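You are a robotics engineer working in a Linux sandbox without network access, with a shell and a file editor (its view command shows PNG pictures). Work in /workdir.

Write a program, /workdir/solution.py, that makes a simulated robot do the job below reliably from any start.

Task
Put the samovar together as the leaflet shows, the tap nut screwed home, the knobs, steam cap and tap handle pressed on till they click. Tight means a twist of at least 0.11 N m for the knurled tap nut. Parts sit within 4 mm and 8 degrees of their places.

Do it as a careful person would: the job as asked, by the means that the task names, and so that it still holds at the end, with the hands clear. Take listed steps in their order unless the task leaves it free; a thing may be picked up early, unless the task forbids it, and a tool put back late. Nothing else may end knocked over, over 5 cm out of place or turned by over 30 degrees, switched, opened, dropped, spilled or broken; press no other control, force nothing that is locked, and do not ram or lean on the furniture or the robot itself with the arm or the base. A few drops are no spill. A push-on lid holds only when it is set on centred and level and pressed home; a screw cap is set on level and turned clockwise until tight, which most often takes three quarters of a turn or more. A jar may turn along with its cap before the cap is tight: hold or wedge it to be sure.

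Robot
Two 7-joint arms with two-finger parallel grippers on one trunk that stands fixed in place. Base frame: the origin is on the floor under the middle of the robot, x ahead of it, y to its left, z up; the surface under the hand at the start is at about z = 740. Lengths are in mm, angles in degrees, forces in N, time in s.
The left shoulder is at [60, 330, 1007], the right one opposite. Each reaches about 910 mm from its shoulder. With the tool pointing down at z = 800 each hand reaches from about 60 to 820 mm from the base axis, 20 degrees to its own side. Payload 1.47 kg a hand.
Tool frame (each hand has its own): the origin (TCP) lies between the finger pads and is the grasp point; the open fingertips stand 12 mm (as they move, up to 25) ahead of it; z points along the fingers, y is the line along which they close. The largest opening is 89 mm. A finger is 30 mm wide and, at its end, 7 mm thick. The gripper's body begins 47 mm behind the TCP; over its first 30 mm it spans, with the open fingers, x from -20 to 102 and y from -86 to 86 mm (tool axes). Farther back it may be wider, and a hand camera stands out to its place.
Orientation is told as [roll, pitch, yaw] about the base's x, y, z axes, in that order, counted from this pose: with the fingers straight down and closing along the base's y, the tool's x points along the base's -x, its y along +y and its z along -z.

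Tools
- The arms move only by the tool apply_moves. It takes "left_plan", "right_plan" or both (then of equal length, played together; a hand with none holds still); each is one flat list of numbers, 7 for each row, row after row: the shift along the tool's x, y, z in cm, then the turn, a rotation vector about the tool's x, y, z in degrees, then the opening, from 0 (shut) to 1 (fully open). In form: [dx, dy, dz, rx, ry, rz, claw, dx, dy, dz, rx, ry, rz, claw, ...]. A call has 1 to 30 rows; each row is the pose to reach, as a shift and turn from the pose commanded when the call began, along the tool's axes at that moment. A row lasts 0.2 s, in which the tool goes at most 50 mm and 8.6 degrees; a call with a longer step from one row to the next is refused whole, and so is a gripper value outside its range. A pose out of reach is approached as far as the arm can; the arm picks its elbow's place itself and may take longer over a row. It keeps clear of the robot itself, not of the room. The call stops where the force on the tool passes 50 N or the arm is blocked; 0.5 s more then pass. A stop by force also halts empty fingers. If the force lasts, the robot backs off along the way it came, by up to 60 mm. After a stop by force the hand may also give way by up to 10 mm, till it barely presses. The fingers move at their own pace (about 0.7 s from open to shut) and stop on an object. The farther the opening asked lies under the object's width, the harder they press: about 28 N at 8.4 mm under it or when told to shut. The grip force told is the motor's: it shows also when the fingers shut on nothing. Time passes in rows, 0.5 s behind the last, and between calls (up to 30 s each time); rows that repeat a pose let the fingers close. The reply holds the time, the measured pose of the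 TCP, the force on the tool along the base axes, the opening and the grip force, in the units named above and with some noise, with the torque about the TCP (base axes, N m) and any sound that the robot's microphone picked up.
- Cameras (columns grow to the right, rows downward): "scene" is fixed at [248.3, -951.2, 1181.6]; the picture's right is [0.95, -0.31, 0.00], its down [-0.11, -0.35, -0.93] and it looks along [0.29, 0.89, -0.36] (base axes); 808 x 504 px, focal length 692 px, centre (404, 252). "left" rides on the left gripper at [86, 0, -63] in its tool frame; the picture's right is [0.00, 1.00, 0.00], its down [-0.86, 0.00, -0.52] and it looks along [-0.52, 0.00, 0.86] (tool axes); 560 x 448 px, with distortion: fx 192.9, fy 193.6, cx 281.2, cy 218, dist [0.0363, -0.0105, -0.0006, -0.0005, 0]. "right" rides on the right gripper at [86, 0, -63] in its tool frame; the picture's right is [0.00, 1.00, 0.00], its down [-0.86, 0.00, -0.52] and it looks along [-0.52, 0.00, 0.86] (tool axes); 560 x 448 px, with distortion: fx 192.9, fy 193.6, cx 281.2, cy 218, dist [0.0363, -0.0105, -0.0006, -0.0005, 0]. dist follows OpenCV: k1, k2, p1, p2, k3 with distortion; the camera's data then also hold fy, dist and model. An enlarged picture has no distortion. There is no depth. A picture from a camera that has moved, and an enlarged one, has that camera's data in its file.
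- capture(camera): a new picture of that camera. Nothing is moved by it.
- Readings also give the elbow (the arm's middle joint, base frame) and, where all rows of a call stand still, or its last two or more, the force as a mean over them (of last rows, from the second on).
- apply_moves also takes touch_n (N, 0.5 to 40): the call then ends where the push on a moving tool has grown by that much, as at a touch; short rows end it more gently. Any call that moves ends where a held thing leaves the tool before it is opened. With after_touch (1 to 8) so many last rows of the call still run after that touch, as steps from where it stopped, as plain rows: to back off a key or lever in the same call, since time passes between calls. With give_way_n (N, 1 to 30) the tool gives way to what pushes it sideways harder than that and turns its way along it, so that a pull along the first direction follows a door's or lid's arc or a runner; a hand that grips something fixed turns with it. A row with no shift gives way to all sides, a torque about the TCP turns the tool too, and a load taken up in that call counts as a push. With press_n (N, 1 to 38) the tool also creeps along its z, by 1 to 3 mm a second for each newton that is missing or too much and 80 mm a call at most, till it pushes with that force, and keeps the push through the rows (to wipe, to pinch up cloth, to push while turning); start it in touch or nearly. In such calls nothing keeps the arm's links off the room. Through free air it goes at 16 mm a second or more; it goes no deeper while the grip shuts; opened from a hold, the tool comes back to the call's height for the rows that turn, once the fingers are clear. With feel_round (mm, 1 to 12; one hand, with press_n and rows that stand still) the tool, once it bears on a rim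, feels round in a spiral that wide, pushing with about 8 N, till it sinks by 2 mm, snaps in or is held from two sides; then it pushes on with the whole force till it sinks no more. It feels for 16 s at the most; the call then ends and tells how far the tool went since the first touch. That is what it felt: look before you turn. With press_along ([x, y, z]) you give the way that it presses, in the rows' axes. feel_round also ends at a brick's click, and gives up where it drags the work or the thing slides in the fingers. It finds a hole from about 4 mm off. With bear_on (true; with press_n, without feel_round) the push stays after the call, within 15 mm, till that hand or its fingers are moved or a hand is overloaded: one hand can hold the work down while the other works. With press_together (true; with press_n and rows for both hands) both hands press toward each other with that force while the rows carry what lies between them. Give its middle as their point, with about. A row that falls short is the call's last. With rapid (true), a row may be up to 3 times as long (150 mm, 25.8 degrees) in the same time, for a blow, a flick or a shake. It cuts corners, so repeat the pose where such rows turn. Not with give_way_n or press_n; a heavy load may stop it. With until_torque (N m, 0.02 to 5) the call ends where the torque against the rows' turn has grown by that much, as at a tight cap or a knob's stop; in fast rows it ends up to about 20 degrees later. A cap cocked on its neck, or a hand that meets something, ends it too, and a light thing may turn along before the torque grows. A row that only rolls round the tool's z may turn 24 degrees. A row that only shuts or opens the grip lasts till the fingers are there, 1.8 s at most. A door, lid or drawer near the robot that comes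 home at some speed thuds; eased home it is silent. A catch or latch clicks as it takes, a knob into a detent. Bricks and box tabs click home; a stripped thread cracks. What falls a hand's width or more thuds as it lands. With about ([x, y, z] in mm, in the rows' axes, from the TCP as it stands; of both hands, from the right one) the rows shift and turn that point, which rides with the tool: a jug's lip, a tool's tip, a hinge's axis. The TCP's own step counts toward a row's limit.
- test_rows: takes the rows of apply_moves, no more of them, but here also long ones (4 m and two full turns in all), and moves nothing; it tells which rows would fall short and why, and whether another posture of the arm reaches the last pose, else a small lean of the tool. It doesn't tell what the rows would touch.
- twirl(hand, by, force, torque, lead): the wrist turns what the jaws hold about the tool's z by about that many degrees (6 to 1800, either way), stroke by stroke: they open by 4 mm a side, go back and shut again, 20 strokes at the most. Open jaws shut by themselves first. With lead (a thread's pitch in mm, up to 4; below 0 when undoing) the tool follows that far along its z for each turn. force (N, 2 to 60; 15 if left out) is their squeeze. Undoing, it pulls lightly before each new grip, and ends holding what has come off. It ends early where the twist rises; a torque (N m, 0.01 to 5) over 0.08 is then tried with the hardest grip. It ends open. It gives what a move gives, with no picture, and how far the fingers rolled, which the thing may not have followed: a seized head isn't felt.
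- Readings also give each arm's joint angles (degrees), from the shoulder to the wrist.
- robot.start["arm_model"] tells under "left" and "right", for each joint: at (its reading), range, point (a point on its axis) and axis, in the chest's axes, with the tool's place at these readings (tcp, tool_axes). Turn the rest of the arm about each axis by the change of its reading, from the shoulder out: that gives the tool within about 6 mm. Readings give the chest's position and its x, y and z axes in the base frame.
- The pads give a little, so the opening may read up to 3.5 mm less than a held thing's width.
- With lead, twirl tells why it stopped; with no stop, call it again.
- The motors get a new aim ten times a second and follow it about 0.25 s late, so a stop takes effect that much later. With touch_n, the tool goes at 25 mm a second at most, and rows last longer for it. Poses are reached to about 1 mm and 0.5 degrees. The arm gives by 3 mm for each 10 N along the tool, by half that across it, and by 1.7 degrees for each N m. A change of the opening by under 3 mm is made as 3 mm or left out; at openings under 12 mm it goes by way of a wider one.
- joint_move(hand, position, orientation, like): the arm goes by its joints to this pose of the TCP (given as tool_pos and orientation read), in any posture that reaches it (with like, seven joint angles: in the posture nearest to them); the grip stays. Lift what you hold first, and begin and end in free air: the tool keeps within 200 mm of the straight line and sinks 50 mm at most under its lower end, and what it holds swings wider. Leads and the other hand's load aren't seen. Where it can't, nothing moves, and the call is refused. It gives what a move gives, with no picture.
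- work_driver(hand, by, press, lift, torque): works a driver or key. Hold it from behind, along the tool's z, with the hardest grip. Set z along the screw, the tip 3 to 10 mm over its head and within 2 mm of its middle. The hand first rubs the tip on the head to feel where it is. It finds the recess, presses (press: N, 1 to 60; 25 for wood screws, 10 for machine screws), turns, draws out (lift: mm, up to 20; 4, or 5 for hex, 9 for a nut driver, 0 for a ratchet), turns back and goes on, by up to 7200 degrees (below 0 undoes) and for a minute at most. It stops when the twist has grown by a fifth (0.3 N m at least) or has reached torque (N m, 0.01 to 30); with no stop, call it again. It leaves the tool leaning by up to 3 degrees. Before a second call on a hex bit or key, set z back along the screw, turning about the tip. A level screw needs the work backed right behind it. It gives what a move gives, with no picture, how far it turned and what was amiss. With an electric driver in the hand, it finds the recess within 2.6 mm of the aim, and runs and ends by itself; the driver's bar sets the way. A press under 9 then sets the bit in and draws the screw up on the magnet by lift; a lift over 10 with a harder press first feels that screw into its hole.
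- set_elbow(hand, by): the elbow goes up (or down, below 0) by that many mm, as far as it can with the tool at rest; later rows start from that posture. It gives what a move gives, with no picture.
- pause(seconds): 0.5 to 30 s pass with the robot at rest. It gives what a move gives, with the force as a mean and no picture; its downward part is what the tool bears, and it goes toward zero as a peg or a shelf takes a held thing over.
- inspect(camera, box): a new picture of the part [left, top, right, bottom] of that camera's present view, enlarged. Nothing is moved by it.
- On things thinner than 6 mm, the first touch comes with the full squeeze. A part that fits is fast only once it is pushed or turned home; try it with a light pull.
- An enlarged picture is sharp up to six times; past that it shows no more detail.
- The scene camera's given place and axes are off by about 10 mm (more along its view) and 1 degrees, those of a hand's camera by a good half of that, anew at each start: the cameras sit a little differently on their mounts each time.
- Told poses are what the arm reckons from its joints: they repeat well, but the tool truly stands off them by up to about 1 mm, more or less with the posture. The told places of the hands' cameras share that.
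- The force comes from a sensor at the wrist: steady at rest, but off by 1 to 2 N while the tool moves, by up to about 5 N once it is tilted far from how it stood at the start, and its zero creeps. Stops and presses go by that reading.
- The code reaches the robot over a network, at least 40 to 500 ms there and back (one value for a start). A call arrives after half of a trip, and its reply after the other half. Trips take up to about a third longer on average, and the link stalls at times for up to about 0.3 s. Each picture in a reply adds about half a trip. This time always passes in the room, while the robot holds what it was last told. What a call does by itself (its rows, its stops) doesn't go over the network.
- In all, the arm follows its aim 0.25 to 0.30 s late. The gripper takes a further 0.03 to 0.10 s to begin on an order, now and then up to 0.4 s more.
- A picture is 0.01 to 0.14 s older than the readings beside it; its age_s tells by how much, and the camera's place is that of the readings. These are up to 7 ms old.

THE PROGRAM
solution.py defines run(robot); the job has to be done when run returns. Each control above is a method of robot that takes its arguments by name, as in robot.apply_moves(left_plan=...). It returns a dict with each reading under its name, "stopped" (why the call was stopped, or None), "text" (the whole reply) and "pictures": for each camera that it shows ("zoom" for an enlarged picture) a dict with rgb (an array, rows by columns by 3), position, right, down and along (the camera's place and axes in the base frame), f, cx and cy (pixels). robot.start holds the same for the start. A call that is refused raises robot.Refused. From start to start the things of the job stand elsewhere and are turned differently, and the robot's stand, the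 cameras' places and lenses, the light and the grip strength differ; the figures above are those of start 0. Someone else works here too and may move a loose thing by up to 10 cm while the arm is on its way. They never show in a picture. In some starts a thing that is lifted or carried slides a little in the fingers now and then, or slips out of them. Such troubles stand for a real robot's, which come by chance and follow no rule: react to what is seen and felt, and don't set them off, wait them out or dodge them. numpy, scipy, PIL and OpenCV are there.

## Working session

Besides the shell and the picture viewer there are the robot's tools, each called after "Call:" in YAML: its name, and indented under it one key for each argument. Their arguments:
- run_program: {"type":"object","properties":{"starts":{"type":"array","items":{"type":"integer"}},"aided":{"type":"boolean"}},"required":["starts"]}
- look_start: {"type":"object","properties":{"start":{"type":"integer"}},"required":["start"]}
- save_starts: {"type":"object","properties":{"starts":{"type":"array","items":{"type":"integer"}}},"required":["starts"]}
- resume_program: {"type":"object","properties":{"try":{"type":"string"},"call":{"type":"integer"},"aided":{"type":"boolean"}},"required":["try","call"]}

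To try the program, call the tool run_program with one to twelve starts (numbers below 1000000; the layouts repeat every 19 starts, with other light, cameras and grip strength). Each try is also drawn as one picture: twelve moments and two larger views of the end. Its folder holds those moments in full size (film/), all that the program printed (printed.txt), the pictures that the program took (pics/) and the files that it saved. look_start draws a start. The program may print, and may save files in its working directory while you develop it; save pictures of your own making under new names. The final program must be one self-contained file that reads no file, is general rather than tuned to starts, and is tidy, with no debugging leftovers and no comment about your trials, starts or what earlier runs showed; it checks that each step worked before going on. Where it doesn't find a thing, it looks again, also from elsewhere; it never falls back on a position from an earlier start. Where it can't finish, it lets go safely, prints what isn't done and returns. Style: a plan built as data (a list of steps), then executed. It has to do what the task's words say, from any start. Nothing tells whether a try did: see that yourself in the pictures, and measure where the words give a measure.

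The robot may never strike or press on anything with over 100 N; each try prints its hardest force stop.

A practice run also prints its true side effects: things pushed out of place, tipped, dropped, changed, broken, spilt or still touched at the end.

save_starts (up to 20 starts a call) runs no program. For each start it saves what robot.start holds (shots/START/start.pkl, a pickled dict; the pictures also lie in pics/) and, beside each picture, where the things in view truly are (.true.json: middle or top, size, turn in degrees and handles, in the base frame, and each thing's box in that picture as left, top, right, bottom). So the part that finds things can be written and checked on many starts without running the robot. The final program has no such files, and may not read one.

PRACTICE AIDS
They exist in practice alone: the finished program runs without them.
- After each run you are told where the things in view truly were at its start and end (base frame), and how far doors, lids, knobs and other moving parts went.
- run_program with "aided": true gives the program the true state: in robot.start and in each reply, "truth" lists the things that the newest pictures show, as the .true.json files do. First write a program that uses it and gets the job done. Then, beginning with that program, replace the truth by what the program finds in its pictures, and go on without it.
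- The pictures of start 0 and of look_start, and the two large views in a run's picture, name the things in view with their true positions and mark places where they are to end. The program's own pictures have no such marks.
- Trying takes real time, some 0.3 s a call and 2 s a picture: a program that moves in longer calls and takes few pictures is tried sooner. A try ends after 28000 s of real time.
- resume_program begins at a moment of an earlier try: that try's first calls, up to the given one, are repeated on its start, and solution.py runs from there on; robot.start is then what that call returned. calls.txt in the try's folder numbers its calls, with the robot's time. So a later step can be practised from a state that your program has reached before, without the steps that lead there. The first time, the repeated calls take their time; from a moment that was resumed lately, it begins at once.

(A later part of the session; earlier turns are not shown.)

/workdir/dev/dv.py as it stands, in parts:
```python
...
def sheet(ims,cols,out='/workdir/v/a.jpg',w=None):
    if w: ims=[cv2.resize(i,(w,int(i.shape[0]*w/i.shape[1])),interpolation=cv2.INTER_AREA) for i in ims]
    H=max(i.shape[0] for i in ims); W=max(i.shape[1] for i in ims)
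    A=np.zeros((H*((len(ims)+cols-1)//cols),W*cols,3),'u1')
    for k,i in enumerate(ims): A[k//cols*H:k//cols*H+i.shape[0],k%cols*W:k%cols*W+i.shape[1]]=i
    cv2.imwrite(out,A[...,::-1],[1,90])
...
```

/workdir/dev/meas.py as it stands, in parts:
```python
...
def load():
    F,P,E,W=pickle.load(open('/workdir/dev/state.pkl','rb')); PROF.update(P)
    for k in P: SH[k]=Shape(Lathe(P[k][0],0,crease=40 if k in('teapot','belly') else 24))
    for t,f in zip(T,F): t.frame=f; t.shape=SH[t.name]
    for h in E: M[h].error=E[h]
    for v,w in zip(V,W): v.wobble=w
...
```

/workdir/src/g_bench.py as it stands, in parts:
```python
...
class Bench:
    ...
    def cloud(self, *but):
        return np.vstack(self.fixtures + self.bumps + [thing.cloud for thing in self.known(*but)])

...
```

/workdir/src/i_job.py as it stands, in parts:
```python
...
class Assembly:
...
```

```bash
cd /workdir && export OMP_NUM_THREADS=1
cat >> dev/dv.py <<'EOF'
def loadstate(d,call=None):
    class R: Refused=ValueError
    d='/workdir/runs/'+d; R.start=pickle.load(open(d+'/rec.pkl','rb'))[0]; A=Assembly(R); b=A.bench
    call=call or min(int(f.split('state')[-1][:-4]) for f in glob.glob(d+'/state*.pkl')); S=pickle.load(open(f'{d}/state{call}.pkl','rb'))
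    for t,s in zip(b.things+[b.fittings],S['things']): t.frame,t.seated,t.astray=s
    vars(b).update(S['bench']); b.parked={h for h in b.hands if h.side in S['parked']}
    for h,x in zip(b.hands,S['hands']): vars(h.mount).update(x['mount']); h.opening=x['opening']; h.reply=x['reply']
    return A
def topview(b,x0=150,x1=950,y0=-560,y1=560,S=1):
    im=np.full((int((x1-x0)*S),int((y1-y0)*S),3),255,'u1'); P=b.cloud(); P=P[np.argsort(P[:,2])]
    C=cv2.applyColorMap(np.clip(np.sqrt(np.maximum(P[:,2]-740,0))*16,0,255).astype('u1')[:,None],cv2.COLORMAP_TURBO)[:,0,::-1]
    for p,c in zip(P,C): cv2.circle(im,(int((y1-p[1])*S),int((x1-p[0])*S)),1,c.tolist(),-1)
    return im
EOF
python3 - <<'EOF'
exec(open('/workdir/dev/dv.py').read())
ims=[topview(loadstate(f'014_start{s}').bench,y1=200) for s in (20,22)]
f=[glob.glob('/workdir/runs/014_start20/o345*jpg')[0],sorted(glob.glob('/workdir/runs/014_start22/o*study_grip.jpg'))[0]]
sheet(ims+[cv2.imread(x)[...,::-1] for x in f],4,w=420)
EOF
```

```text
(no output)
```

View /workdir/v/a.jpg

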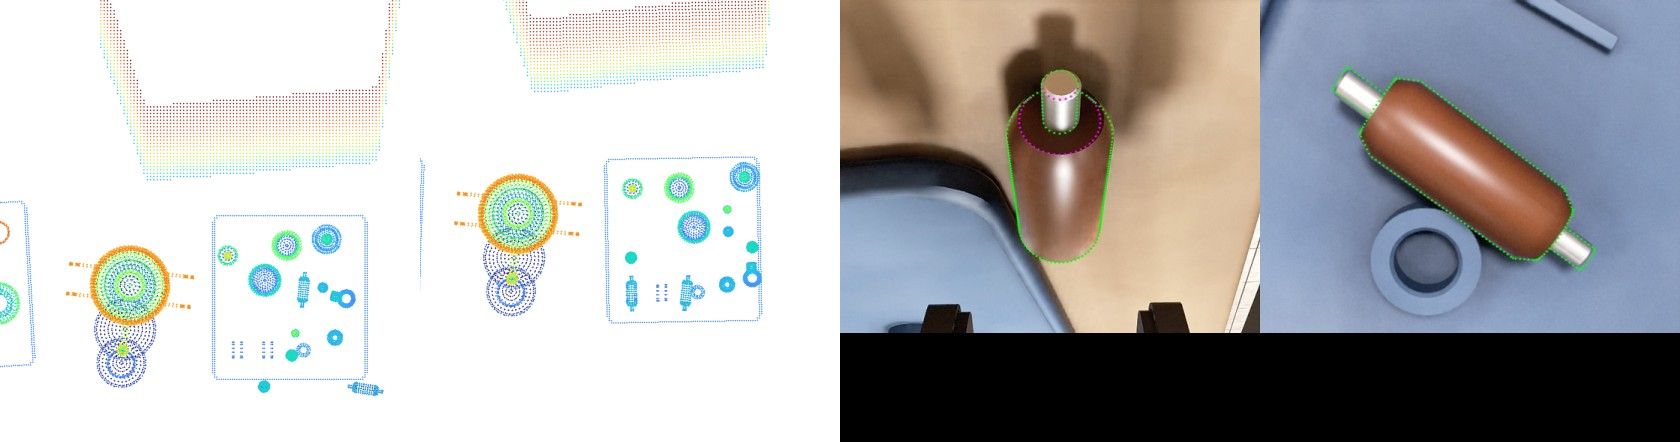

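```bash
cd /workdir; wc -l src/*; cat src/a_geometry.py src/b_parts.py
```

```text
  271 src/a_geometry.py
   72 src/b_parts.py
  257 src/c_vision.py
  175 src/d_search.py
  170 src/e_hand.py
   77 src/f_plan.py
  222 src/g_bench.py
  194 src/h_grasp.py
  356 src/i_job.py
 1794 total
"""Put the samovar together as the leaflet shows.

The parts are described as turned shapes.  Their edges are fitted to the hand cameras' pictures,
on the trays, in the fingers and on the samovar.  PLAN lists the leaflet's steps; each is picked,
carried, seated and checked before the next begins.  Lengths are in mm, angles in degrees.
"""
from contextlib import suppress
from dataclasses import dataclass, field
from itertools import product

import cv2
import numpy as np
from scipy.optimize import least_squares
from scipy.spatial import KDTree
from scipy.spatial.transform import Rotation

TABLE_Z = 740.0
TRAY_FLOOR = 4.0
FULL_OPENING = 88.8
EX, EY, EZ = np.eye(3)


# ---------------------------------------------------------------- poses

def unit(v):
    return v / np.maximum(np.linalg.norm(v, axis=-1, keepdims=True), 1e-9)


def turn(axis, degrees):
    return cv2.Rodrigues(np.radians(np.asarray(axis, float) * degrees))[0]


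def rotvec(rotation):
    return Rotation.from_matrix(rotation).as_rotvec(degrees=True)


def angle_between(a, b):
    return float(np.degrees(np.arctan2(np.linalg.norm(np.cross(a, b)), np.dot(a, b))))


def swing(a, b):
    """The shortest rotation that takes direction a to direction b."""
    axis = np.cross(a, b)
    return turn(unit(axis) if np.linalg.norm(axis) > 1e-9 else EX, angle_between(a, b))


def heading(v):
    return float(np.degrees(np.arctan2(v[1], v[0])))


def wrapped(degrees):
    return (degrees + 180.0) % 360.0 - 180.0


def pose(position=(0, 0, 0), rotation=None):
    matrix = np.eye(4)
    matrix[:3, 3] = position
    if rotation is not None:
        matrix[:3, :3] = rotation
    return matrix


def inverse(frame):
    return pose(-frame[:3, :3].T @ frame[:3, 3], frame[:3, :3].T)


def carry(frame, points):
    return np.asarray(points, float) @ frame[:3, :3].T + frame[:3, 3]


def local(frame, points):
    return (np.asarray(points, float) - frame[:3, 3]) @ frame[:3, :3]


def shifted(frame, shift):
    return pose(frame[:3, 3] + shift, frame[:3, :3])


def nudged(frame, step):
    """The frame shifted by step[:3] and turned about its own origin by the vector step[3:]."""
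    return pose(frame[:3, 3] + step[:3], turn(step[3:], 1.0) @ frame[:3, :3])


def turned(frame, point, rotation):
    return pose(point, rotation) @ pose(-np.asarray(point)) @ frame


def difference(frame, origin):
    return np.r_[frame[:3, 3] - origin[:3, 3], rotvec(frame[:3, :3] @ origin[:3, :3].T)]


# ---------------------------------------------------------------- shapes

class Lathe:
    """A solid of revolution.  Its closed profile of (radius, height) runs up the outside."""

    def __init__(self, profile, colour, at=(0, 0, 0), axis=EZ, crease=24.0, drawn=True):
        self.colour, self.crease, self.drawn = colour, crease, drawn
        self.frame = pose(at, swing(EZ, unit(np.asarray(axis, float))))
        self.start = np.array(profile, float)
        self.run = np.roll(self.start, -1, axis=0) - self.start
        self.length = np.linalg.norm(self.run, axis=1)
        self.normal = unit(self.run[:, ::-1] * [1, -1])
        self.real = 2 * self.start[:, 0] + self.run[:, 0] > 0
        before = np.roll(self.normal, 1, axis=0)
        self.bend = np.degrees(np.arctan2(
            before[:, 0] * self.normal[:, 1] - before[:, 1] * self.normal[:, 0],
            (before * self.normal).sum(1)))
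        self.middle = (self.start[:, 1].min() + self.start[:, 1].max()) / 2
        self.reach = np.linalg.norm(self.start - [0, self.middle], axis=1).max()

    @staticmethod
    def spun(flat, azimuth):
        radius, height, azimuth = np.broadcast_arrays(flat[..., 0], flat[..., 1], azimuth)
        return np.stack([radius * np.cos(azimuth), radius * np.sin(azimuth), height], -1)

    def edges(self, eye, spacing):
        """Points, tangents and an outline flag along the outlines and creases that face the eye."""
        away, azimuth = np.hypot(eye[0], eye[1]), np.arctan2(eye[1], eye[0])
        gain = self.normal[:, 0] * away
        bias = (self.normal * ([0, eye[2]] - self.start)).sum(1)
        found = [np.zeros((0, 7))]
        for i, corner in enumerate(self.start):
            if corner[0] > 0:
                around = np.linspace(0, 2 * np.pi, int(max(10, 6.3 * corner[0] / spacing)), False)
                facing = [gain[k] * np.cos(around) + bias[k] > 0 for k in (i - 1, i)]
                outline = (facing[0] ^ facing[1]) & (self.bend[i] > 0)
                keep = outline | (facing[0] & facing[1] & (abs(self.bend[i]) > self.crease))
                around = around[keep] + azimuth
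                found.append(np.c_[self.spun(corner, around),
                                   self.spun(EX[:2], around + np.pi / 2), outline[keep]])
            if self.real[i] and abs(bias[i]) < abs(gain[i]):
                count = int(max(1, self.length[i] / spacing))
                flat = corner + np.outer((np.arange(count) + 0.5) / count, self.run[i])
                for side in (-1, 1):
                    around = azimuth + side * np.arccos(-bias[i] / gain[i])
                    tangent = self.spun(self.run[i] / self.length[i], np.full(count, around))
                    found.append(np.c_[self.spun(flat, around), tangent, np.ones(count)])
        found = np.vstack(found)
        return found[:, :3], found[:, 3:6], found[:, 6] > 0

    def hides(self, eye, points):
        """Whether the solid lies between the eye and each point."""
        rays = unit(eye - points)
        hidden = np.linalg.norm(np.cross(EZ * self.middle - points, rays), axis=1) < self.reach
        p, d = points[hidden], rays[hidden]
        start, run, normal = self.start[self.real], self.run[self.real], self.normal[self.real]
        level = (normal * start).sum(1) - np.outer(p[:, 2], normal[:, 1])
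        slope = -np.outer(d[:, 2], normal[:, 1])
        square = normal[:, 0] ** 2
        a = np.outer((d[:, :2] ** 2).sum(1), square) - slope ** 2
        b = np.outer((p[:, :2] * d[:, :2]).sum(1), square) - level * slope
        c = np.outer((p[:, :2] ** 2).sum(1), square) - level ** 2
        a[np.abs(a) < 1e-12] = 1e-12
        discriminant = b * b - a * c
        root = np.sqrt(np.maximum(discriminant, 0))
        distance = np.linalg.norm(eye - p, axis=1)[:, None]
        hit = np.zeros(len(p), bool)
        for t in ((-b - root) / a, (-b + root) / a):
            radial = np.hypot(p[:, :1] + t * d[:, :1], p[:, 1:2] + t * d[:, 1:2]) - start[:, 0]
            axial = p[:, 2:] + t * d[:, 2:] - start[:, 1]
            along = (radial * run[:, 0] + axial * run[:, 1]) / (run ** 2).sum(1)
            off = np.abs(radial * normal[:, 0] + axial * normal[:, 1])
            hit |= ((t > 0.8) & (t < distance) & (along >= 0) & (along <= 1) & (off < 0.01)).any(1)
        hidden[hidden] = hit
        return hidden

    def skin(self, spacing):
        """Points and normals spread evenly over the surface."""
        points, normals = [], []
        for i in np.flatnonzero(self.real):
            count = int(np.ceil(self.length[i] / spacing))
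            for flat in self.start[i] + np.outer((np.arange(count) + 0.5) / count, self.run[i]):
                around = np.linspace(0, 2 * np.pi, int(max(4, 6.3 * flat[0] / spacing)), False)
                points.append(self.spun(flat, around + i))
                normals.append(self.spun(self.normal[i], around + i))
        return carry(self.frame, np.vstack(points)), np.vstack(normals) @ self.frame[:3, :3].T

    def corners(self, spacing):
        """Points round each convex corner of the profile."""
        return carry(self.frame, np.vstack([
            self.spun(flat, np.linspace(0, 2 * np.pi, 4 * int(3 + 1.3 * flat[0] / spacing), False))
            for flat in self.start[(self.bend > 0) & (self.start[:, 0] > 0)]]))


def rod(a, b, radius, colour, drawn=True):
    axis = np.subtract(b, a)
    length = np.linalg.norm(axis)
    return Lathe([(0, 0), (radius, 0), (radius, length), (0, length)], colour, a, axis, drawn=drawn)


def torus(at, axis, radius, thickness, colour):
    around = np.linspace(0, 2 * np.pi, 12, False)
    return Lathe(np.c_[radius + thickness * np.cos(around), thickness * np.sin(around)],
                 colour, at, axis, crease=90.0)


class Shape:
    """A part's shape: lathes in the part's own frame, whose origin is the middle of its foot."""

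    def __init__(self, *lathes):
        self.lathes = lathes
        corners = np.vstack([lathe.corners(5.0) for lathe in lathes])
        self.height = corners[:, 2].max()
        self.centre = EZ * self.height / 2
        self.radius = np.linalg.norm(corners - self.centre, axis=1).max()
        skins = [lathe.skin(np.clip(self.radius / 7, 2.5, 7.0)) for lathe in lathes]
        self.skin, self.normals = (np.vstack(parts) for parts in zip(*skins))
        self.colours = np.repeat([lathe.colour for lathe in lathes], [len(s[0]) for s in skins])
        self.cloud = np.vstack([corners, self.skin])

    def hides(self, eye, points):
        hidden = np.zeros(len(points), bool)
        for lathe in self.lathes:
            hidden[~hidden] = lathe.hides(local(lathe.frame, eye), local(lathe.frame, points[~hidden]))
        return hidden

    def edges(self, eye, spacing):
        found = []
        for lathe in self.lathes:
            if lathe.drawn:
                points, tangents, outline = lathe.edges(local(lathe.frame, eye), spacing)
                found.append((carry(lathe.frame, points), tangents @ lathe.frame[:3, :3].T, outline))
        return [np.concatenate(parts) for parts in zip(*found)]


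def tip_ahead(opening):
    """How far the fingertips stand ahead of the TCP: they swing on links 55 mm long."""
    return float(np.sqrt(55.0 ** 2 - (opening / 2 - 9.0) ** 2) - 30.0)


def hand_boxes(opening):
    """The hand as boxes (low corner, high corner) in the tool frame; the pads come first."""
    y, tip = opening / 2, tip_ahead(opening)
    finger = [((-15.5, y, tip - 38), (15.5, y + 6.5, tip)),
              ((-8, y, tip - 52), (8, y + 12.5, tip - 8)),
              ((-15, min(y + 4, 40), -47), (15, y + 17, tip - 40)),
              ((-8, y + 10, -50), (8, y + 32, tip - 52)),
              ((-7, 30, -85), (7, min(y + 51, 86), tip - 59 - min(opening / 3, 10)))]
    boxes = []
    for low, high in finger:
        boxes += [(low, high), ((low[0], -high[1], low[2]), (high[0], -low[1], high[2]))]
    boxes += [((-21, -49, -85), (21, 49, -47)), ((-30, -25, -85), (30, 25, -47)),
              ((-37, -48, -180), (37, 48, -85)), ((-56, -17, -118), (-30, 17, -82)),
              ((72, -15, -100), (109, 15, -62)), ((30, -10, -125), (88, 10, -85)),
              ((-55, -55, -290), (55, 55, -180))]
    return np.array(boxes, float)


def needed_lift(tool, boxes, cloud, margin, least=-np.inf):
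    """How far the tool has to rise till its boxes keep the margin from the cloud, and from then on."""
    boxes = boxes + [[-margin], [margin]]
    middles, halves = carry(tool, boxes.mean(1)), np.ptp(boxes, axis=1) @ np.abs(tool[:3, :3].T) / 2
    cloud = cloud[((cloud > (middles - halves).min(0) + [0, 0, least])
                   & (cloud < (middles + halves).max(0) + [0, 0, np.inf])).all(1)]
    x, y, z = cloud.T.copy()
    down, lift = 1e-9 - tool[2, :3], least
    for (low, high), middle, half in zip(boxes, middles, halves):
        near = (np.abs(x - middle[0]) < half[0]) & (np.abs(y - middle[1]) < half[1]) & (z > middle[2] - half[2] + lift)
        if near.any():
            points = local(tool, cloud[near])
            first, second = (low - points) / down, (high - points) / down
            enter, leave = np.minimum(first, second).max(1), np.maximum(first, second).min(1)
            lift = leave[enter < leave].max(initial=lift)
    return lift


def lowest(tool, boxes):
    return tool[2, 3] + (boxes * tool[2, :3]).min(1).sum(1).min()


# ---------------------------------------------------------------- the parts

BRASS, COPPER, BLACK, PALE = range(4)

# Places on the body, whose tap points along its -y, and on the lid, whose vent does too.
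RING_AT = np.array([0.0, -143.0, 0.0])
TAP_AT = np.array([0.0, -118.3, 0.0])
FORK_X, FORK_Y, FORK_Z = 104.2, 27.0, 130.3
PIN_X, VENT_Y, BOSS_Z = 52.0, -50.0, 12.0


def chain(points, radius, colour):
    return [rod(a, b, radius, colour) for a, b in zip(points, points[1:])]


def fork(side, y):
    return [rod((side * 64, y, 125), (side * 112, y, 125), 2.8, BRASS, drawn=False),
            *[rod((side * x, y, 128), (side * x, y, 137), 1.9, BRASS) for x in (FORK_X - 6, FORK_X + 6)]]


def stud(at, boss, radius, top):
    return Lathe([(0, 9), (boss, 9), (boss, BOSS_Z), (radius, BOSS_Z), (radius, top - 0.8),
                  (radius - 0.8, top), (0, top)], BRASS, at)


SHAPES = {
    "body": Shape(
        Lathe([(0, 5), (46, 5), (46, 11), (27, 21), (27, 36.4), (44.9, 44.7), (60.5, 60.9), (68.1, 74.9),
               (71.7, 93.8), (71.6, 111), (70.5, 126), (66.2, 150), (63, 150), (68.5, 110), (66, 80),
               (57, 62), (47, 52), (26, 52), (26, 59), (24, 59), (22, 55), (22, 52), (0, 52)],
              BRASS, crease=40.0),
        Lathe([(0, 43.5), (4.4, 43.5), (5.4, 57.6), (10, 62), (10, 88), (8, 88), (7, 87), (7, 66), (0, 66)],
              BRASS, TAP_AT),
        Lathe([(22.8, 4), (25.2, 4), (25.2, 7.2), (23, 7.2)], BRASS, RING_AT),
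        rod((0, -66, 73.5), (0, -110, 73.5), 6, BRASS),
        *[rod((0, y, 0), (0, y, 4), radius, BRASS, drawn=False) for y, radius in ((0, 70), (-80, 55), (-141, 44))],
        *[lathe for side, y in product((-1, 1), (-FORK_Y, FORK_Y)) for lathe in fork(side, y)]),
    "drip bowl": Shape(Lathe([(0, 0), (21.5, 0), (22, 5), (27.9, 13.7), (29, 27), (27, 27), (26.3, 14.7),
                              (20, 5), (0, 5)], COPPER, crease=35.0)),
    "tap cone": Shape(Lathe([(0, 0), (5, 0), (6.5, 1.5), (6.5, 22), (5, 22), (5, 45), (4, 46), (0, 46)], PALE)),
    "tap nut": Shape(Lathe([(10.5, 0), (13.5, 0), (13.5, 12), (5.5, 12), (5.5, 9), (10.5, 9)], BRASS)),
    "tap handle": Shape(Lathe([(0, 13), (5.2, 13), (5.2, 0), (8.5, 0), (8.5, 16), (0, 16)], BRASS),
                        torus((0, 0, 27), EY, 12.8, 3.1, BRASS)),
    "grip": Shape(Lathe([(0, 9), (6.6, 9), (8.9, 13), (8.9, 49), (6.6, 53), (0, 53)], COPPER, crease=50.0),
                  rod((0, 0, 0), (0, 0, 9), 2.7, PALE), rod((0, 0, 53), (0, 0, 62), 2.7, PALE)),
    "fire tube": Shape(Lathe([(18.5, 0), (21, 0), (21, 140), (18.5, 140)], COPPER)),
    "basket": Shape(Lathe([(0, 0), (17.5, 0), (17.5, 35), (15.5, 35), (15.5, 3), (3, 3), (3, 62), (6.4, 64),
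                           (6.4, 74), (4.4, 76), (0, 76)], BLACK)),
    "lid": Shape(Lathe([(22, 0), (62, 0), (62, 5), (68, 5), (68, 8.7), (26, 16), (26, 30), (22, 30)], BRASS),
                 stud((-PIN_X, 0, 0), 7, 2.8, 22), stud((PIN_X, 0, 0), 7, 2.8, 22),
                 stud((0, VENT_Y, 0), 8.5, 5.2, 20)),
    "steam cap": Shape(Lathe([(0, 9), (5.4, 9), (5.4, 0), (8.5, 0), (8.5, 10), (5, 14), (0, 14)], COPPER)),
    "knob": Shape(Lathe([(0, 11), (3, 11), (3, 0), (7, 0), (7, 5.5), (10, 11), (10, 18), (6, 22), (0, 22)], BLACK)),
    "crown": Shape(Lathe([(22, 0), (25, 0), (25, 17.5), (36, 28), (36, 39.5), (38, 42), (35.5, 42), (33, 32),
                          (22, 32), (22, 17), (17, 14), (17, 10), (22, 10)], BRASS)),
    "teapot": Shape(
        Lathe([(0, 0), (30, 0), (30, 6), (40, 15.8), (43.7, 28), (42.2, 39.4), (35.4, 51.9), (27, 59),
               (27, 70), (23.5, 70), (23.5, 58), (40, 28), (0, 4)], PALE, crease=50.0),
        *chain([(40, 0, 21), (56, 0, 32), (62, 0, 50), (70, 0, 61)], 5.0, PALE),
        *chain([(-34, 0, 51), (-57, 0, 53), (-68, 0, 40), (-62, 0, 23), (-38, 0, 14)], 4.3, PALE)),
    "strainer": Shape(Lathe([(0, 0), (19.2, 0), (22.5, 36), (26.5, 36), (26.5, 45), (22, 45), (20.4, 44), (18, 3),
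                             (0, 3)], PALE, crease=40.0)),
    "teapot lid": Shape(Lathe([(0, 0), (19.3, 0), (19.3, 6), (26, 6), (26, 8.7), (5, 15.2), (8.3, 22),
                               (8.2, 26.3), (4.5, 30), (0, 30)], PALE, crease=60.0)),
}

# The tray of the small parts has a round nest and two pairs of rails.
FITTINGS_AT = (-95.0, -25.0, TRAY_FLOOR)
FITTINGS = Shape(Lathe([(7, 0), (12, 0), (12, 8), (7, 8)], PALE),
                 *[rod((-14, y, 2), (14, y, 2), 1.6, PALE) for y in (57.5, 72.5, 112.5, 127.5)])
```

```bash
cd /workdir; cat src/c_vision.py src/d_search.py
```

```text
# ---------------------------------------------------------------- seeing

BINS = 8


@dataclass(eq=False)
class Thing:
    name: str
    shape: Shape
    frame: np.ndarray = None
    seated: bool = False
    astray: bool = False
    sunk: float = 0.0

    @property
    def centre(self):
        return carry(self.frame, self.shape.centre)

    @property
    def lean(self):
        return angle_between(self.frame[:3, 2], EZ)

    @property
    def cloud(self):
        return carry(self.frame, self.shape.cloud)

    def at(self, frame):
        return Thing(self.name, self.shape, frame)


def told_camera(picture):
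    u, _, v = np.linalg.svd(np.transpose([picture["right"], picture["down"], picture["along"]]))
    return pose(picture["position"], u @ v)


@dataclass(eq=False)
class Mount:
    """A hand camera's told place on the tool, and its true place relative to the told one."""
    told: np.ndarray
    error: np.ndarray = field(default_factory=pose)
    balance: np.ndarray = field(default_factory=lambda: np.ones(3))


def stitched(pictures):
    """One picture out of several enlarged ones that were taken from the same place."""
    f = float(np.mean([picture["f"] for picture in pictures]))
    spans = np.array([(np.array([(0, 0), p["rgb"].shape[1::-1]]) - [p["cx"], p["cy"]]) * f / p["f"]
                      for p in pictures])
    low = spans[:, 0].min(0) + 8
    size = tuple((spans[:, 1].max(0) - 8 - low).astype(int))
    total = weight = 1e-9
    for picture, span in zip(pictures, spans):
        scale = f / picture["f"]
        warp = np.c_[np.eye(2) * scale, span[0] - low + (scale - 1) / 2]
        share = np.outer(*[np.bartlett(n) + 1e-3 for n in picture["rgb"].shape[:2]]).astype(np.float32)
        rgb, share = (cv2.warpAffine(image, warp, size, flags=cv2.INTER_CUBIC, borderMode=cv2.BORDER_REPLICATE)
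                      for image in (np.ascontiguousarray(picture["rgb"]), share))
        total, weight = total + rgb * share[..., None] ** 2, weight + share[..., None] ** 2
    return {**pictures[-1], "rgb": np.rint(total / weight), "f": f, "cx": -low[0], "cy": -low[1]}


class View:
    """An enlarged picture of a hand camera."""

    def __init__(self, picture, mount, opening):
        self.rgb = np.ascontiguousarray(picture["rgb"], np.uint8)
        self.size = np.array(self.rgb.shape[1::-1])
        self.f = float(picture["f"])
        self.middle = np.array([picture["cx"], picture["cy"]]) - 0.5
        self.told, self.mount, self.opening = told_camera(picture), mount, opening
        self.wobble = np.zeros(6)
        self.tones = cv2.GaussianBlur(5 * (self.rgb + np.float32(10)) ** 0.7, (0, 0), 0.9)
        self._edge_distances = self._colours = None

    @property
    def tool(self):
        return self.told @ inverse(self.mount.told)

    @property
    def camera(self):
        return nudged(self.told @ self.mount.error, self.wobble)

    @property
    def eye(self):
        return self.camera[:3, 3]

    def pixels(self, points):
        seen = local(self.camera, points)
        return self.middle + self.f * seen[..., :2] / np.maximum(seen[..., 2:], 1e-3)

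    def rays(self, pixels):
        flat = (np.asarray(pixels, float) - self.middle) / self.f
        return np.concatenate([flat, np.ones_like(flat[..., :1])], -1) @ self.camera[:3, :3].T

    def on_level(self, pixels, height):
        rays, eye = self.rays(pixels), self.eye
        return eye + rays * (height - eye[2]) / np.minimum(rays[..., 2:], -1e-3)

    def holds(self, pixels, border=3):
        return ((pixels >= border) & (pixels < self.size - 1 - border)).all(-1)

    def scale(self, point):
        """Pixels to the mm at that point."""
        return self.f / max(local(self.camera, point)[2], 20.0)

    def behind_hand(self, points):
        eye = local(self.tool, self.eye)
        rays = (local(self.tool, points) - eye)[:, None, None] + 1e-9
        crossings = (hand_boxes(self.opening)[:12] + [[-1.5], [1.5]] - eye) / rays
        enter, leave = crossings.min(2).max(2), crossings.max(2).min(2)
        return ((enter < leave) & (enter < 1) & (leave > 0)).any(1)

    def sees(self, points, things):
        """Whether each point is in the picture, hidden neither by the hand nor by the things."""
        clear, eye = self.holds(self.pixels(points)), self.eye
        clear[clear] = ~self.behind_hand(points[clear])
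        rays = unit(points - eye)
        for thing in things:
            near = clear & (np.linalg.norm(np.cross(thing.centre - eye, rays), axis=1) < thing.shape.radius)
            if near.any():
                clear[near] = ~thing.shape.hides(local(thing.frame, eye), local(thing.frame, points[near]))
        return clear

    def edges_of(self, thing, others=(), spacing=6.0):
        """The thing's visible edge points, and the edges' normals in the picture."""
        spacing = np.clip(spacing / self.scale(thing.centre), thing.shape.radius / 60, thing.shape.radius / 6)
        points, tangents, outline = thing.shape.edges(local(thing.frame, self.eye), spacing)
        points, tangents = carry(thing.frame, points), tangents @ thing.frame[:3, :3].T
        clear = self.sees(points, [thing] + [other for other in others if other is not thing])
        along = unit(self.pixels(points[clear] + 0.1 * tangents[clear]) - self.pixels(points[clear]))
        return points[clear], along[:, ::-1] * [1, -1], outline[clear]

    def sample(self, image, pixels):
        return cv2.remap(image, pixels.astype(np.float32), None, cv2.INTER_LINEAR,
                         borderMode=cv2.BORDER_REPLICATE)

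    def steps_across(self, pixels, normals, reach):
        """The three strongest steps in tone along each normal: their offsets and their weights."""
        offsets = np.arange(-reach - 2, reach + 3)
        line = pixels[:, None] + offsets[:, None] * normals[:, None]
        aside = (normals[:, ::-1] * [1, -1])[:, None]
        tones = sum(self.sample(self.tones, line + k * aside) for k in (-1.5, 0, 1.5)) / 3
        slope = np.linalg.norm(tones[:, 2:] - tones[:, :-2], axis=2) / 2
        before, here, after = slope[:, :-2], slope[:, 1:-1], slope[:, 2:]
        peaks = np.where((here >= before) & (here > after) & (here > 1.2), here, 0)
        fine = offsets[2:-2] + 0.5 * (after - before) / np.maximum(2 * here - before - after, 1e-6)
        best = np.argsort(-peaks, axis=1)[:, :3]
        strength = np.take_along_axis(peaks, best, 1)
        return (np.where(strength > 0, np.take_along_axis(fine, best, 1), 1e4),
                strength ** 2 / (strength ** 2 + 4.0 ** 2))

    @property
    def edge_distances(self):
        """For each direction, the distance to the nearest edge that runs so, in quarter pixels."""
        if self._edge_distances is None:
            tones = cv2.GaussianBlur(self.tones, (0, 0), 0.7)
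            dx, dy = (cv2.Sobel(tones, cv2.CV_32F, k, 1 - k) for k in (1, 0))
            channel = np.argmax(dx * dx + dy * dy, axis=2)[..., None]
            dx, dy = (np.take_along_axis(d, channel, 2)[..., 0] for d in (dx, dy))
            low = max(9.0, 2.0 * np.percentile(np.hypot(dx, dy), 40))
            edges = cv2.Canny((4 * dx).astype(np.int16), (4 * dy).astype(np.int16),
                              4 * low, 8 * low, L2gradient=True) > 0
            direction = np.arctan2(dy, dx) / np.pi * BINS
            maps = []
            for k in range(BINS):
                alike = edges & (np.abs((direction - k + BINS / 2) % BINS - BINS / 2) < 1.0)
                distance = cv2.distanceTransform((~alike).astype(np.uint8), cv2.DIST_L2, 3)
                maps.append(np.minimum(distance, 63).astype(np.float32) * 4)
            self._edge_distances = np.array(maps).astype(np.uint8)
        return self._edge_distances

    def colour_distance(self, points, colour):
        """How many pixels each point lies from a patch of that colour."""
        if self._colours is None:
            smooth = cv2.GaussianBlur(self.rgb.astype(np.float32), (0, 0), 1.0) * self.mount.balance
            hue, saturation, value = cv2.split(cv2.cvtColor(smooth.astype(np.float32), cv2.COLOR_RGB2HSV))
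            hue, chroma = wrapped(hue), saturation * value
            glare = (value > 0.9 * np.percentile(value, 99.9)) & (saturation < 0.25)
            masks = {BRASS: glare | (hue < 85) & (chroma > 12) & (((hue > 36) & (saturation > 0.25))
                                                                  | ((hue > 12) & (saturation > 0.68))),
                     COPPER: (hue > -25) & (chroma > 10) & (((hue < 21) & (saturation > 0.2))
                                                            | ((hue < 30) & (saturation > 0.55))),
                     BLACK: (value < 120) & (chroma < 14 + 0.15 * value),
                     PALE: (value > 50) & (saturation < 0.25)}
            self._colours = np.array([
                np.minimum(cv2.distanceTransform(1 - cv2.medianBlur(masks[k].astype(np.uint8), 3),
                                                 cv2.DIST_L2, 3), 255) for k in sorted(masks)], np.uint8)
        pixels = np.rint(np.clip(self.pixels(points), 0, self.size - 1)).astype(int)
        return self._colours[colour, pixels[:, 1], pixels[:, 0]]

    def edge_support(self, points, normals, slack):
        """How well each edge point lies on an edge of the picture, from 0 to 1."""
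        pixels = np.rint(np.clip(self.pixels(points), 0, self.size - 1)).astype(int)
        direction = np.rint(np.arctan2(normals[:, 1], normals[:, 0]) / np.pi * BINS).astype(int) % BINS
        falloff = np.exp(-0.5 * (np.arange(256, dtype=np.float32) / 4 / slack) ** 2)
        return falloff[self.edge_distances[direction, pixels[..., 1], pixels[..., 0]]]


def edge_rows(view, points, normals, pivot):
    """How far the edge points move across their edges, in pixels, per mm and degree of the thing."""
    camera = view.camera
    seen = local(camera, points)
    pull = np.c_[normals, -(normals * seen[:, :2]).sum(1) / seen[:, 2]] * view.f / seen[:, 2:]
    pull = pull @ camera[:3, :3].T
    return np.c_[pull, np.radians(np.cross(points - pivot, pull))]


def fit(things, views, spread, others=(), reaches=(2.0, 1.2, 0.7, 0.4), mount=None, pivot=None):
    """Move the things until their edges lie on those in the views.

    spread tells how far they may be from where they are now, along and about the pivot's axes.
    With a mount, that camera's true place is fitted along with them.
    """
    pivots = [pose(thing.centre) if pivot is None else pivot for thing in things]
    expected = [inverse(about) @ thing.frame for about, thing in zip(pivots, things)]
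    moves = np.zeros((len(things), 6))
    slack = np.concatenate([*[spread] * len(things), *[[0.3] * 3 + [0.04] * 3 if mount else [1e-3] * 6] * len(views),
                            [8.0] * 3 + [0.8] * 3 if mount else [1e-3] * 6])
    for reach in reaches:
        matches = []
        for (i, thing), (j, view) in product(enumerate(things), enumerate(views)):
            points, normals, _ = view.edges_of(thing, others)
            if len(points) > 8:
                scale, pixels = view.scale(thing.centre), view.pixels(points)
                span = int(np.clip(reach * scale, 2, 40))
                offsets, weights = view.steps_across(pixels, normals, span)
                worth = min(1.0, 40 / len(points)) / (0.2 + (0.2 * scale) ** 2 + (span / 8) ** 2)
                matches.append((i, j, local(thing.frame, points), normals, span,
                                (pixels * normals).sum(1)[:, None] + offsets, worth * weights))
        for _ in range(5):
            normal = np.diag(slack ** -2.0)
            drift = np.concatenate([*moves, *[view.wobble * bool(mount) for view in views],
                                    difference(mount.error, pose()) if mount else np.zeros(6)])
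            push = -drift / slack ** 2
            for i, j, own, normals, span, found, weights in matches:
                view, points = views[j], carry(things[i].frame, own)
                misses = found - (view.pixels(points) * normals).sum(1)[:, None]
                trust = weights / (1 + (misses / (0.5 + span / 3)) ** 2) ** 2
                miss = np.take_along_axis(misses, trust.argmax(1)[:, None], 1)[:, 0]
                by_thing = edge_rows(view, points, normals, carry(pivots[i], moves[i, :3]))
                by_camera = -edge_rows(view, points, normals, view.eye)
                rows = np.c_[by_thing @ np.kron(np.eye(2), pivots[i][:3, :3]), by_camera,
                             by_camera @ np.kron(np.eye(2), view.told[:3, :3])]
                where = (6 * np.array([[i], [len(things) + j], [len(things) + len(views)]]) + range(6)).ravel()
                weighted = rows.T * trust.max(1)
                normal[np.ix_(where, where)] += weighted @ rows
                push[where] += weighted @ miss
            steps = np.linalg.solve(normal, push).reshape(-1, 6)
            moves += steps[:len(things)]
            for thing, about, move, frame in zip(things, pivots, moves, expected):
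                thing.frame = about @ nudged(pose(), move) @ frame
            if mount:
                for view, step in zip(views, steps[len(things):]):
                    view.wobble = view.wobble + step
                mount.error = nudged(mount.error, steps[-1])


# ---------------------------------------------------------------- finding things

TRAY_SIZE, TRAY_CORNER, TRAY_EDGE_Z, TRAY_RIM_Z = np.array([300.8, 280.8]), 14.0, 3.0, 8.0
ON_A_LEVEL = [4.0, 4.0, 0.7, 0.3, 0.3, 8.0]
LYING = [4.0, 4.0, 0.4, 1.0, 1.0, 8.0]
ANY_WAY = [4.0, 4.0, 3.0, 8.0, 8.0, 8.0]


def blueness(view):
    red, _, blue = cv2.split(cv2.GaussianBlur(view.rgb.astype(np.float32), (0, 0), 1.2))
    return (blue - red) / (blue + red + 20)


def tray_region(view, near):
    """The outline, in pixels, of the tray-sized blue patch that lies nearest to a point."""
    mask = cv2.morphologyEx((blueness(view) > 0.08).astype(np.uint8), cv2.MORPH_OPEN, np.ones((5, 5)))
    patches = []
    for outline in cv2.findContours(mask, cv2.RETR_EXTERNAL, cv2.CHAIN_APPROX_SIMPLE)[0]:
        ground = view.on_level(outline[:, 0], TABLE_Z + TRAY_FLOOR)[:, :2].astype(np.float32)
        middle, sides, _ = cv2.minAreaRect(ground)
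        if cv2.contourArea(ground) > 0.2 * TRAY_SIZE.prod() and max(sides) < 1.5 * TRAY_SIZE[0]:
            patches.append((np.linalg.norm(np.subtract(middle, near[:2])), np.array(middle), outline))
    distance, middle, outline = min(patches, key=lambda patch: patch[0], default=(np.inf, None, None))
    return (middle, outline) if distance < 320 else (None, None)


def tray_border(view, near):
    """Pixels where the tray's blue meets the table's wood."""
    _, outline = tray_region(view, near)
    if outline is None:
        return np.zeros((0, 2))
    blue = blueness(view)
    band = cv2.polylines(np.zeros(blue.shape, np.uint8), [cv2.convexHull(outline)], True, 1, 21)
    wood = np.percentile(blue[band > 0], 20)
    cool = (blue > 0.4 * wood).astype(np.uint8)
    border = cool - cv2.erode(cool, cv2.getStructuringElement(cv2.MORPH_CROSS, (3, 3)))
    for beside, size in ((blue > 0.08, 13), (blue < 0.65 * wood, 9)):
        border &= cv2.dilate(beside.astype(np.uint8), np.ones((size, size)))
    return np.argwhere(border & band)[::5, ::-1]


def beyond_tray(tray, points):
    """How far the points lie outside the tray's outline; negative inside."""
    out = np.abs(local(tray, points)[..., :2]) - TRAY_SIZE / 2 + TRAY_CORNER
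    return np.linalg.norm(np.maximum(out, 0), axis=-1) + np.minimum(out.max(-1), 0) - TRAY_CORNER


def fit_tray(views, middle):
    """Fit the tray's place and, with it, how the camera of these views sits on its mount."""
    mount, borders = views[0].mount, [tray_border(view, middle) for view in views]

    def misses(x):
        mount.error = nudged(pose(), x[:6])
        ground = np.vstack([view.on_level(b, TABLE_Z + TRAY_EDGE_Z) for view, b in zip(views, borders)])
        return np.r_[beyond_tray(pose([*x[6:8], TABLE_Z], turn(EZ, x[8])), ground), x[:3] / 8, x[3:6]]

    fits = []
    for yaw in (0, 30, 60, 90, 120, 150):
        fits.append(least_squares(misses, np.r_[np.zeros(6), middle, yaw], loss="cauchy", f_scale=6, max_nfev=25))
    best = min(fits, key=lambda result: result.cost)
    for scale in (2.0, 0.7):
        best = least_squares(misses, best.x, loss="cauchy", f_scale=scale)
    on_outline = np.abs(misses(best.x)) < 2.0
    yaw = (best.x[8] + 90) % 180 - 90
    return pose([*best.x[6:8], TABLE_Z], turn(EZ, yaw)) if on_outline.sum() > 200 else None


def likeness(thing, views, others=()):
    """How well the views bear out the thing in its place, from 0 to 1; None if they don't show it."""
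    edges, weights, colours = [], [], []
    for view in views:
        points, normals, outline = view.edges_of(thing, others)
        if len(points) > 12:
            edges.append(view.edge_support(points, normals, max(1.1, 0.35 * view.scale(thing.centre))))
            weights.append(np.where(outline, 1.0, 0.4))
            every = slice(None, None, 1 + len(thing.shape.skin) // 300)
            skin = carry(thing.frame, thing.shape.skin[every])
            seen = view.sees(skin, [thing, *others])
            colours.append(view.colour_distance(skin[seen], thing.shape.colours[every][seen]) < 1.5)
    if not edges:
        return None
    colours = np.concatenate(colours)
    tint = min(1.0, 0.6 + colours.sum() / max(len(colours), 1))
    return tint * float(np.average(np.concatenate(edges), weights=np.concatenate(weights)))


def shift_scores(thing, views, shifts, step, others=()):
    """The summed support of the thing's edges for each shift of it, and the most that it could be."""
    total, count = np.zeros(len(shifts)), 8.0
    for view in views:
        points, normals, outline = view.edges_of(thing, others, spacing=7.0)
        every = slice(None, None, 1 + len(points) // 150)
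        weights = np.where(outline[every], 1.0, 0.4)
        slack = max(1.2, 0.6 * step * view.scale(thing.centre))
        total += view.edge_support(points[every] + shifts[:, None], normals[every], slack) @ weights
        count += weights.sum()
    return total, count


def grid(half, step, axes=(EX, EY)):
    line = step * np.arange(-round(half / step), round(half / step) + 1)
    return np.array(list(product(line, repeat=len(axes)))) @ np.array(axes)


def settle(thing, views, spread, others=(), half=4.0, axes=(EX, EY), turns=(np.eye(3),), pivot=None):
    """Search round the thing's supposed pose, fit it there and tell its likeness."""
    step = max(0.7, half / 10)
    shifts, tried = grid(half, step, axes), []
    for rotation in turns:
        frame = turned(thing.frame, thing.centre if pivot is None else pivot[:3, 3], rotation)
        support, most = shift_scores(thing.at(frame), views, shifts, step, others)
        evidence = support - 0.25 * most - 0.01 * most * np.linalg.norm(shifts, axis=1) / half
        tried.append((evidence.max(), shifted(frame, shifts[evidence.argmax()])))
    thing.frame = max(tried, key=lambda item: item[0])[1]
    fit([thing], views, spread, others, pivot=pivot)
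    return likeness(thing, views, others) or 0.0


def resting_ways(shape):
    """The rotations in which a shape can rest on a level, upright first, each with its height."""
    side = np.c_[shape.cloud[:, 1], shape.cloud[:, 2]]
    hull = cv2.approxPolyDP(cv2.convexHull(side.astype(np.float32)), 0.3, True)[:, 0].astype(float)
    weight = shape.skin.mean(0)[1:]
    ways = []
    for a, b in zip(hull, np.roll(hull, -1, axis=0)):
        down = unit(a + (b - a) * np.dot(weight - a, b - a) / np.dot(b - a, b - a) - weight)
        if 0 < np.dot(weight - a, b - a) < np.dot(b - a, b - a) and down[0] < 0.02 and np.linalg.norm(b - a) > 7:
            ways.append(np.degrees(np.arctan2(abs(down[0]), -down[1])))
    return [turn(EX, tilt) for tilt in sorted(set(np.round(ways)))]


def search(thing, views, tilts, middle, half, floor, others):
    """Where round a point the views show this kind of thing best: (likeness, frame), best first."""
    shape, step, cell = thing.shape, np.clip(thing.shape.radius / 8, 2.0, 5.0), 80.0
    round_shape = Shape(shape.lathes[0])
    guesses = []
    for tilt, corner in product(tilts, grid(half, cell) + [*middle[:2], 0]):
        standing = abs(tilt[2, 2]) > 0.99
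        centres = corner + grid(cell / 2, step)
        centres[:, 2] = floor(centres) - ((shape.cloud - shape.centre) @ tilt[2]).min()
        votes, shown = np.zeros((2, len(centres)))
        for view in views:
            if view.sees(centres[len(centres) // 2][None], ())[0]:
                held = view.holds(view.pixels(centres))
                shown += held
                votes += held & (view.colour_distance(centres, shape.colours[0])
                                 < min(0.7 * shape.radius, 25 if standing else 8) * view.scale(centres[0]))
        centres = centres[(votes > 0.6 * shown) & (shown >= min(2, len(views)))]
        for other in others:
            centres = centres[~inside(other, centres)]
        for yaw in (0,) if standing else range(0, 360, 15):
            if len(centres):
                frame = pose(centres.mean(0), turn(EZ, yaw) @ tilt) @ pose(-shape.centre)
                shifts = centres - centres.mean(0)
                support, most = shift_scores(Thing("", round_shape if standing else shape, frame), views, shifts, step)
                guesses.append((support.max() / most, thing.at(shifted(frame, shifts[support.argmax()]))))
    found, visited = [], []
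    for _, guess in sorted(guesses, key=lambda item: -item[0]):
        if len(visited) < 6 and sum(np.linalg.norm(guess.centre - seen) < 15 for seen in visited) < 2:
            visited.append(guess.centre)
            standing = abs(guess.frame[2, 2]) > 0.99
            yaws = range(0, 360, 4) if standing and len(shape.lathes) > 1 and len(visited) < 3 else (0,)
            score = settle(guess, views, ON_A_LEVEL if standing else LYING, others, half=step * 0.7,
                           turns=[turn(EZ, yaw) for yaw in (yaws if standing else (-8, -4, 0, 4, 8))])
            found.append((score, guess.frame))
    return sorted(found, key=lambda item: -item[0])


def inside(thing, points):
    """Whether the points lie in the cylinder round the thing's main lathe."""
    own, profile = local(thing.frame, points), thing.shape.lathes[0].start
    return ((np.hypot(own[:, 0], own[:, 1]) < profile[:, 0].max() + 2)
            & (own[:, 2] > -3) & (own[:, 2] < thing.shape.height + 5) & (thing.name != "body"))
```

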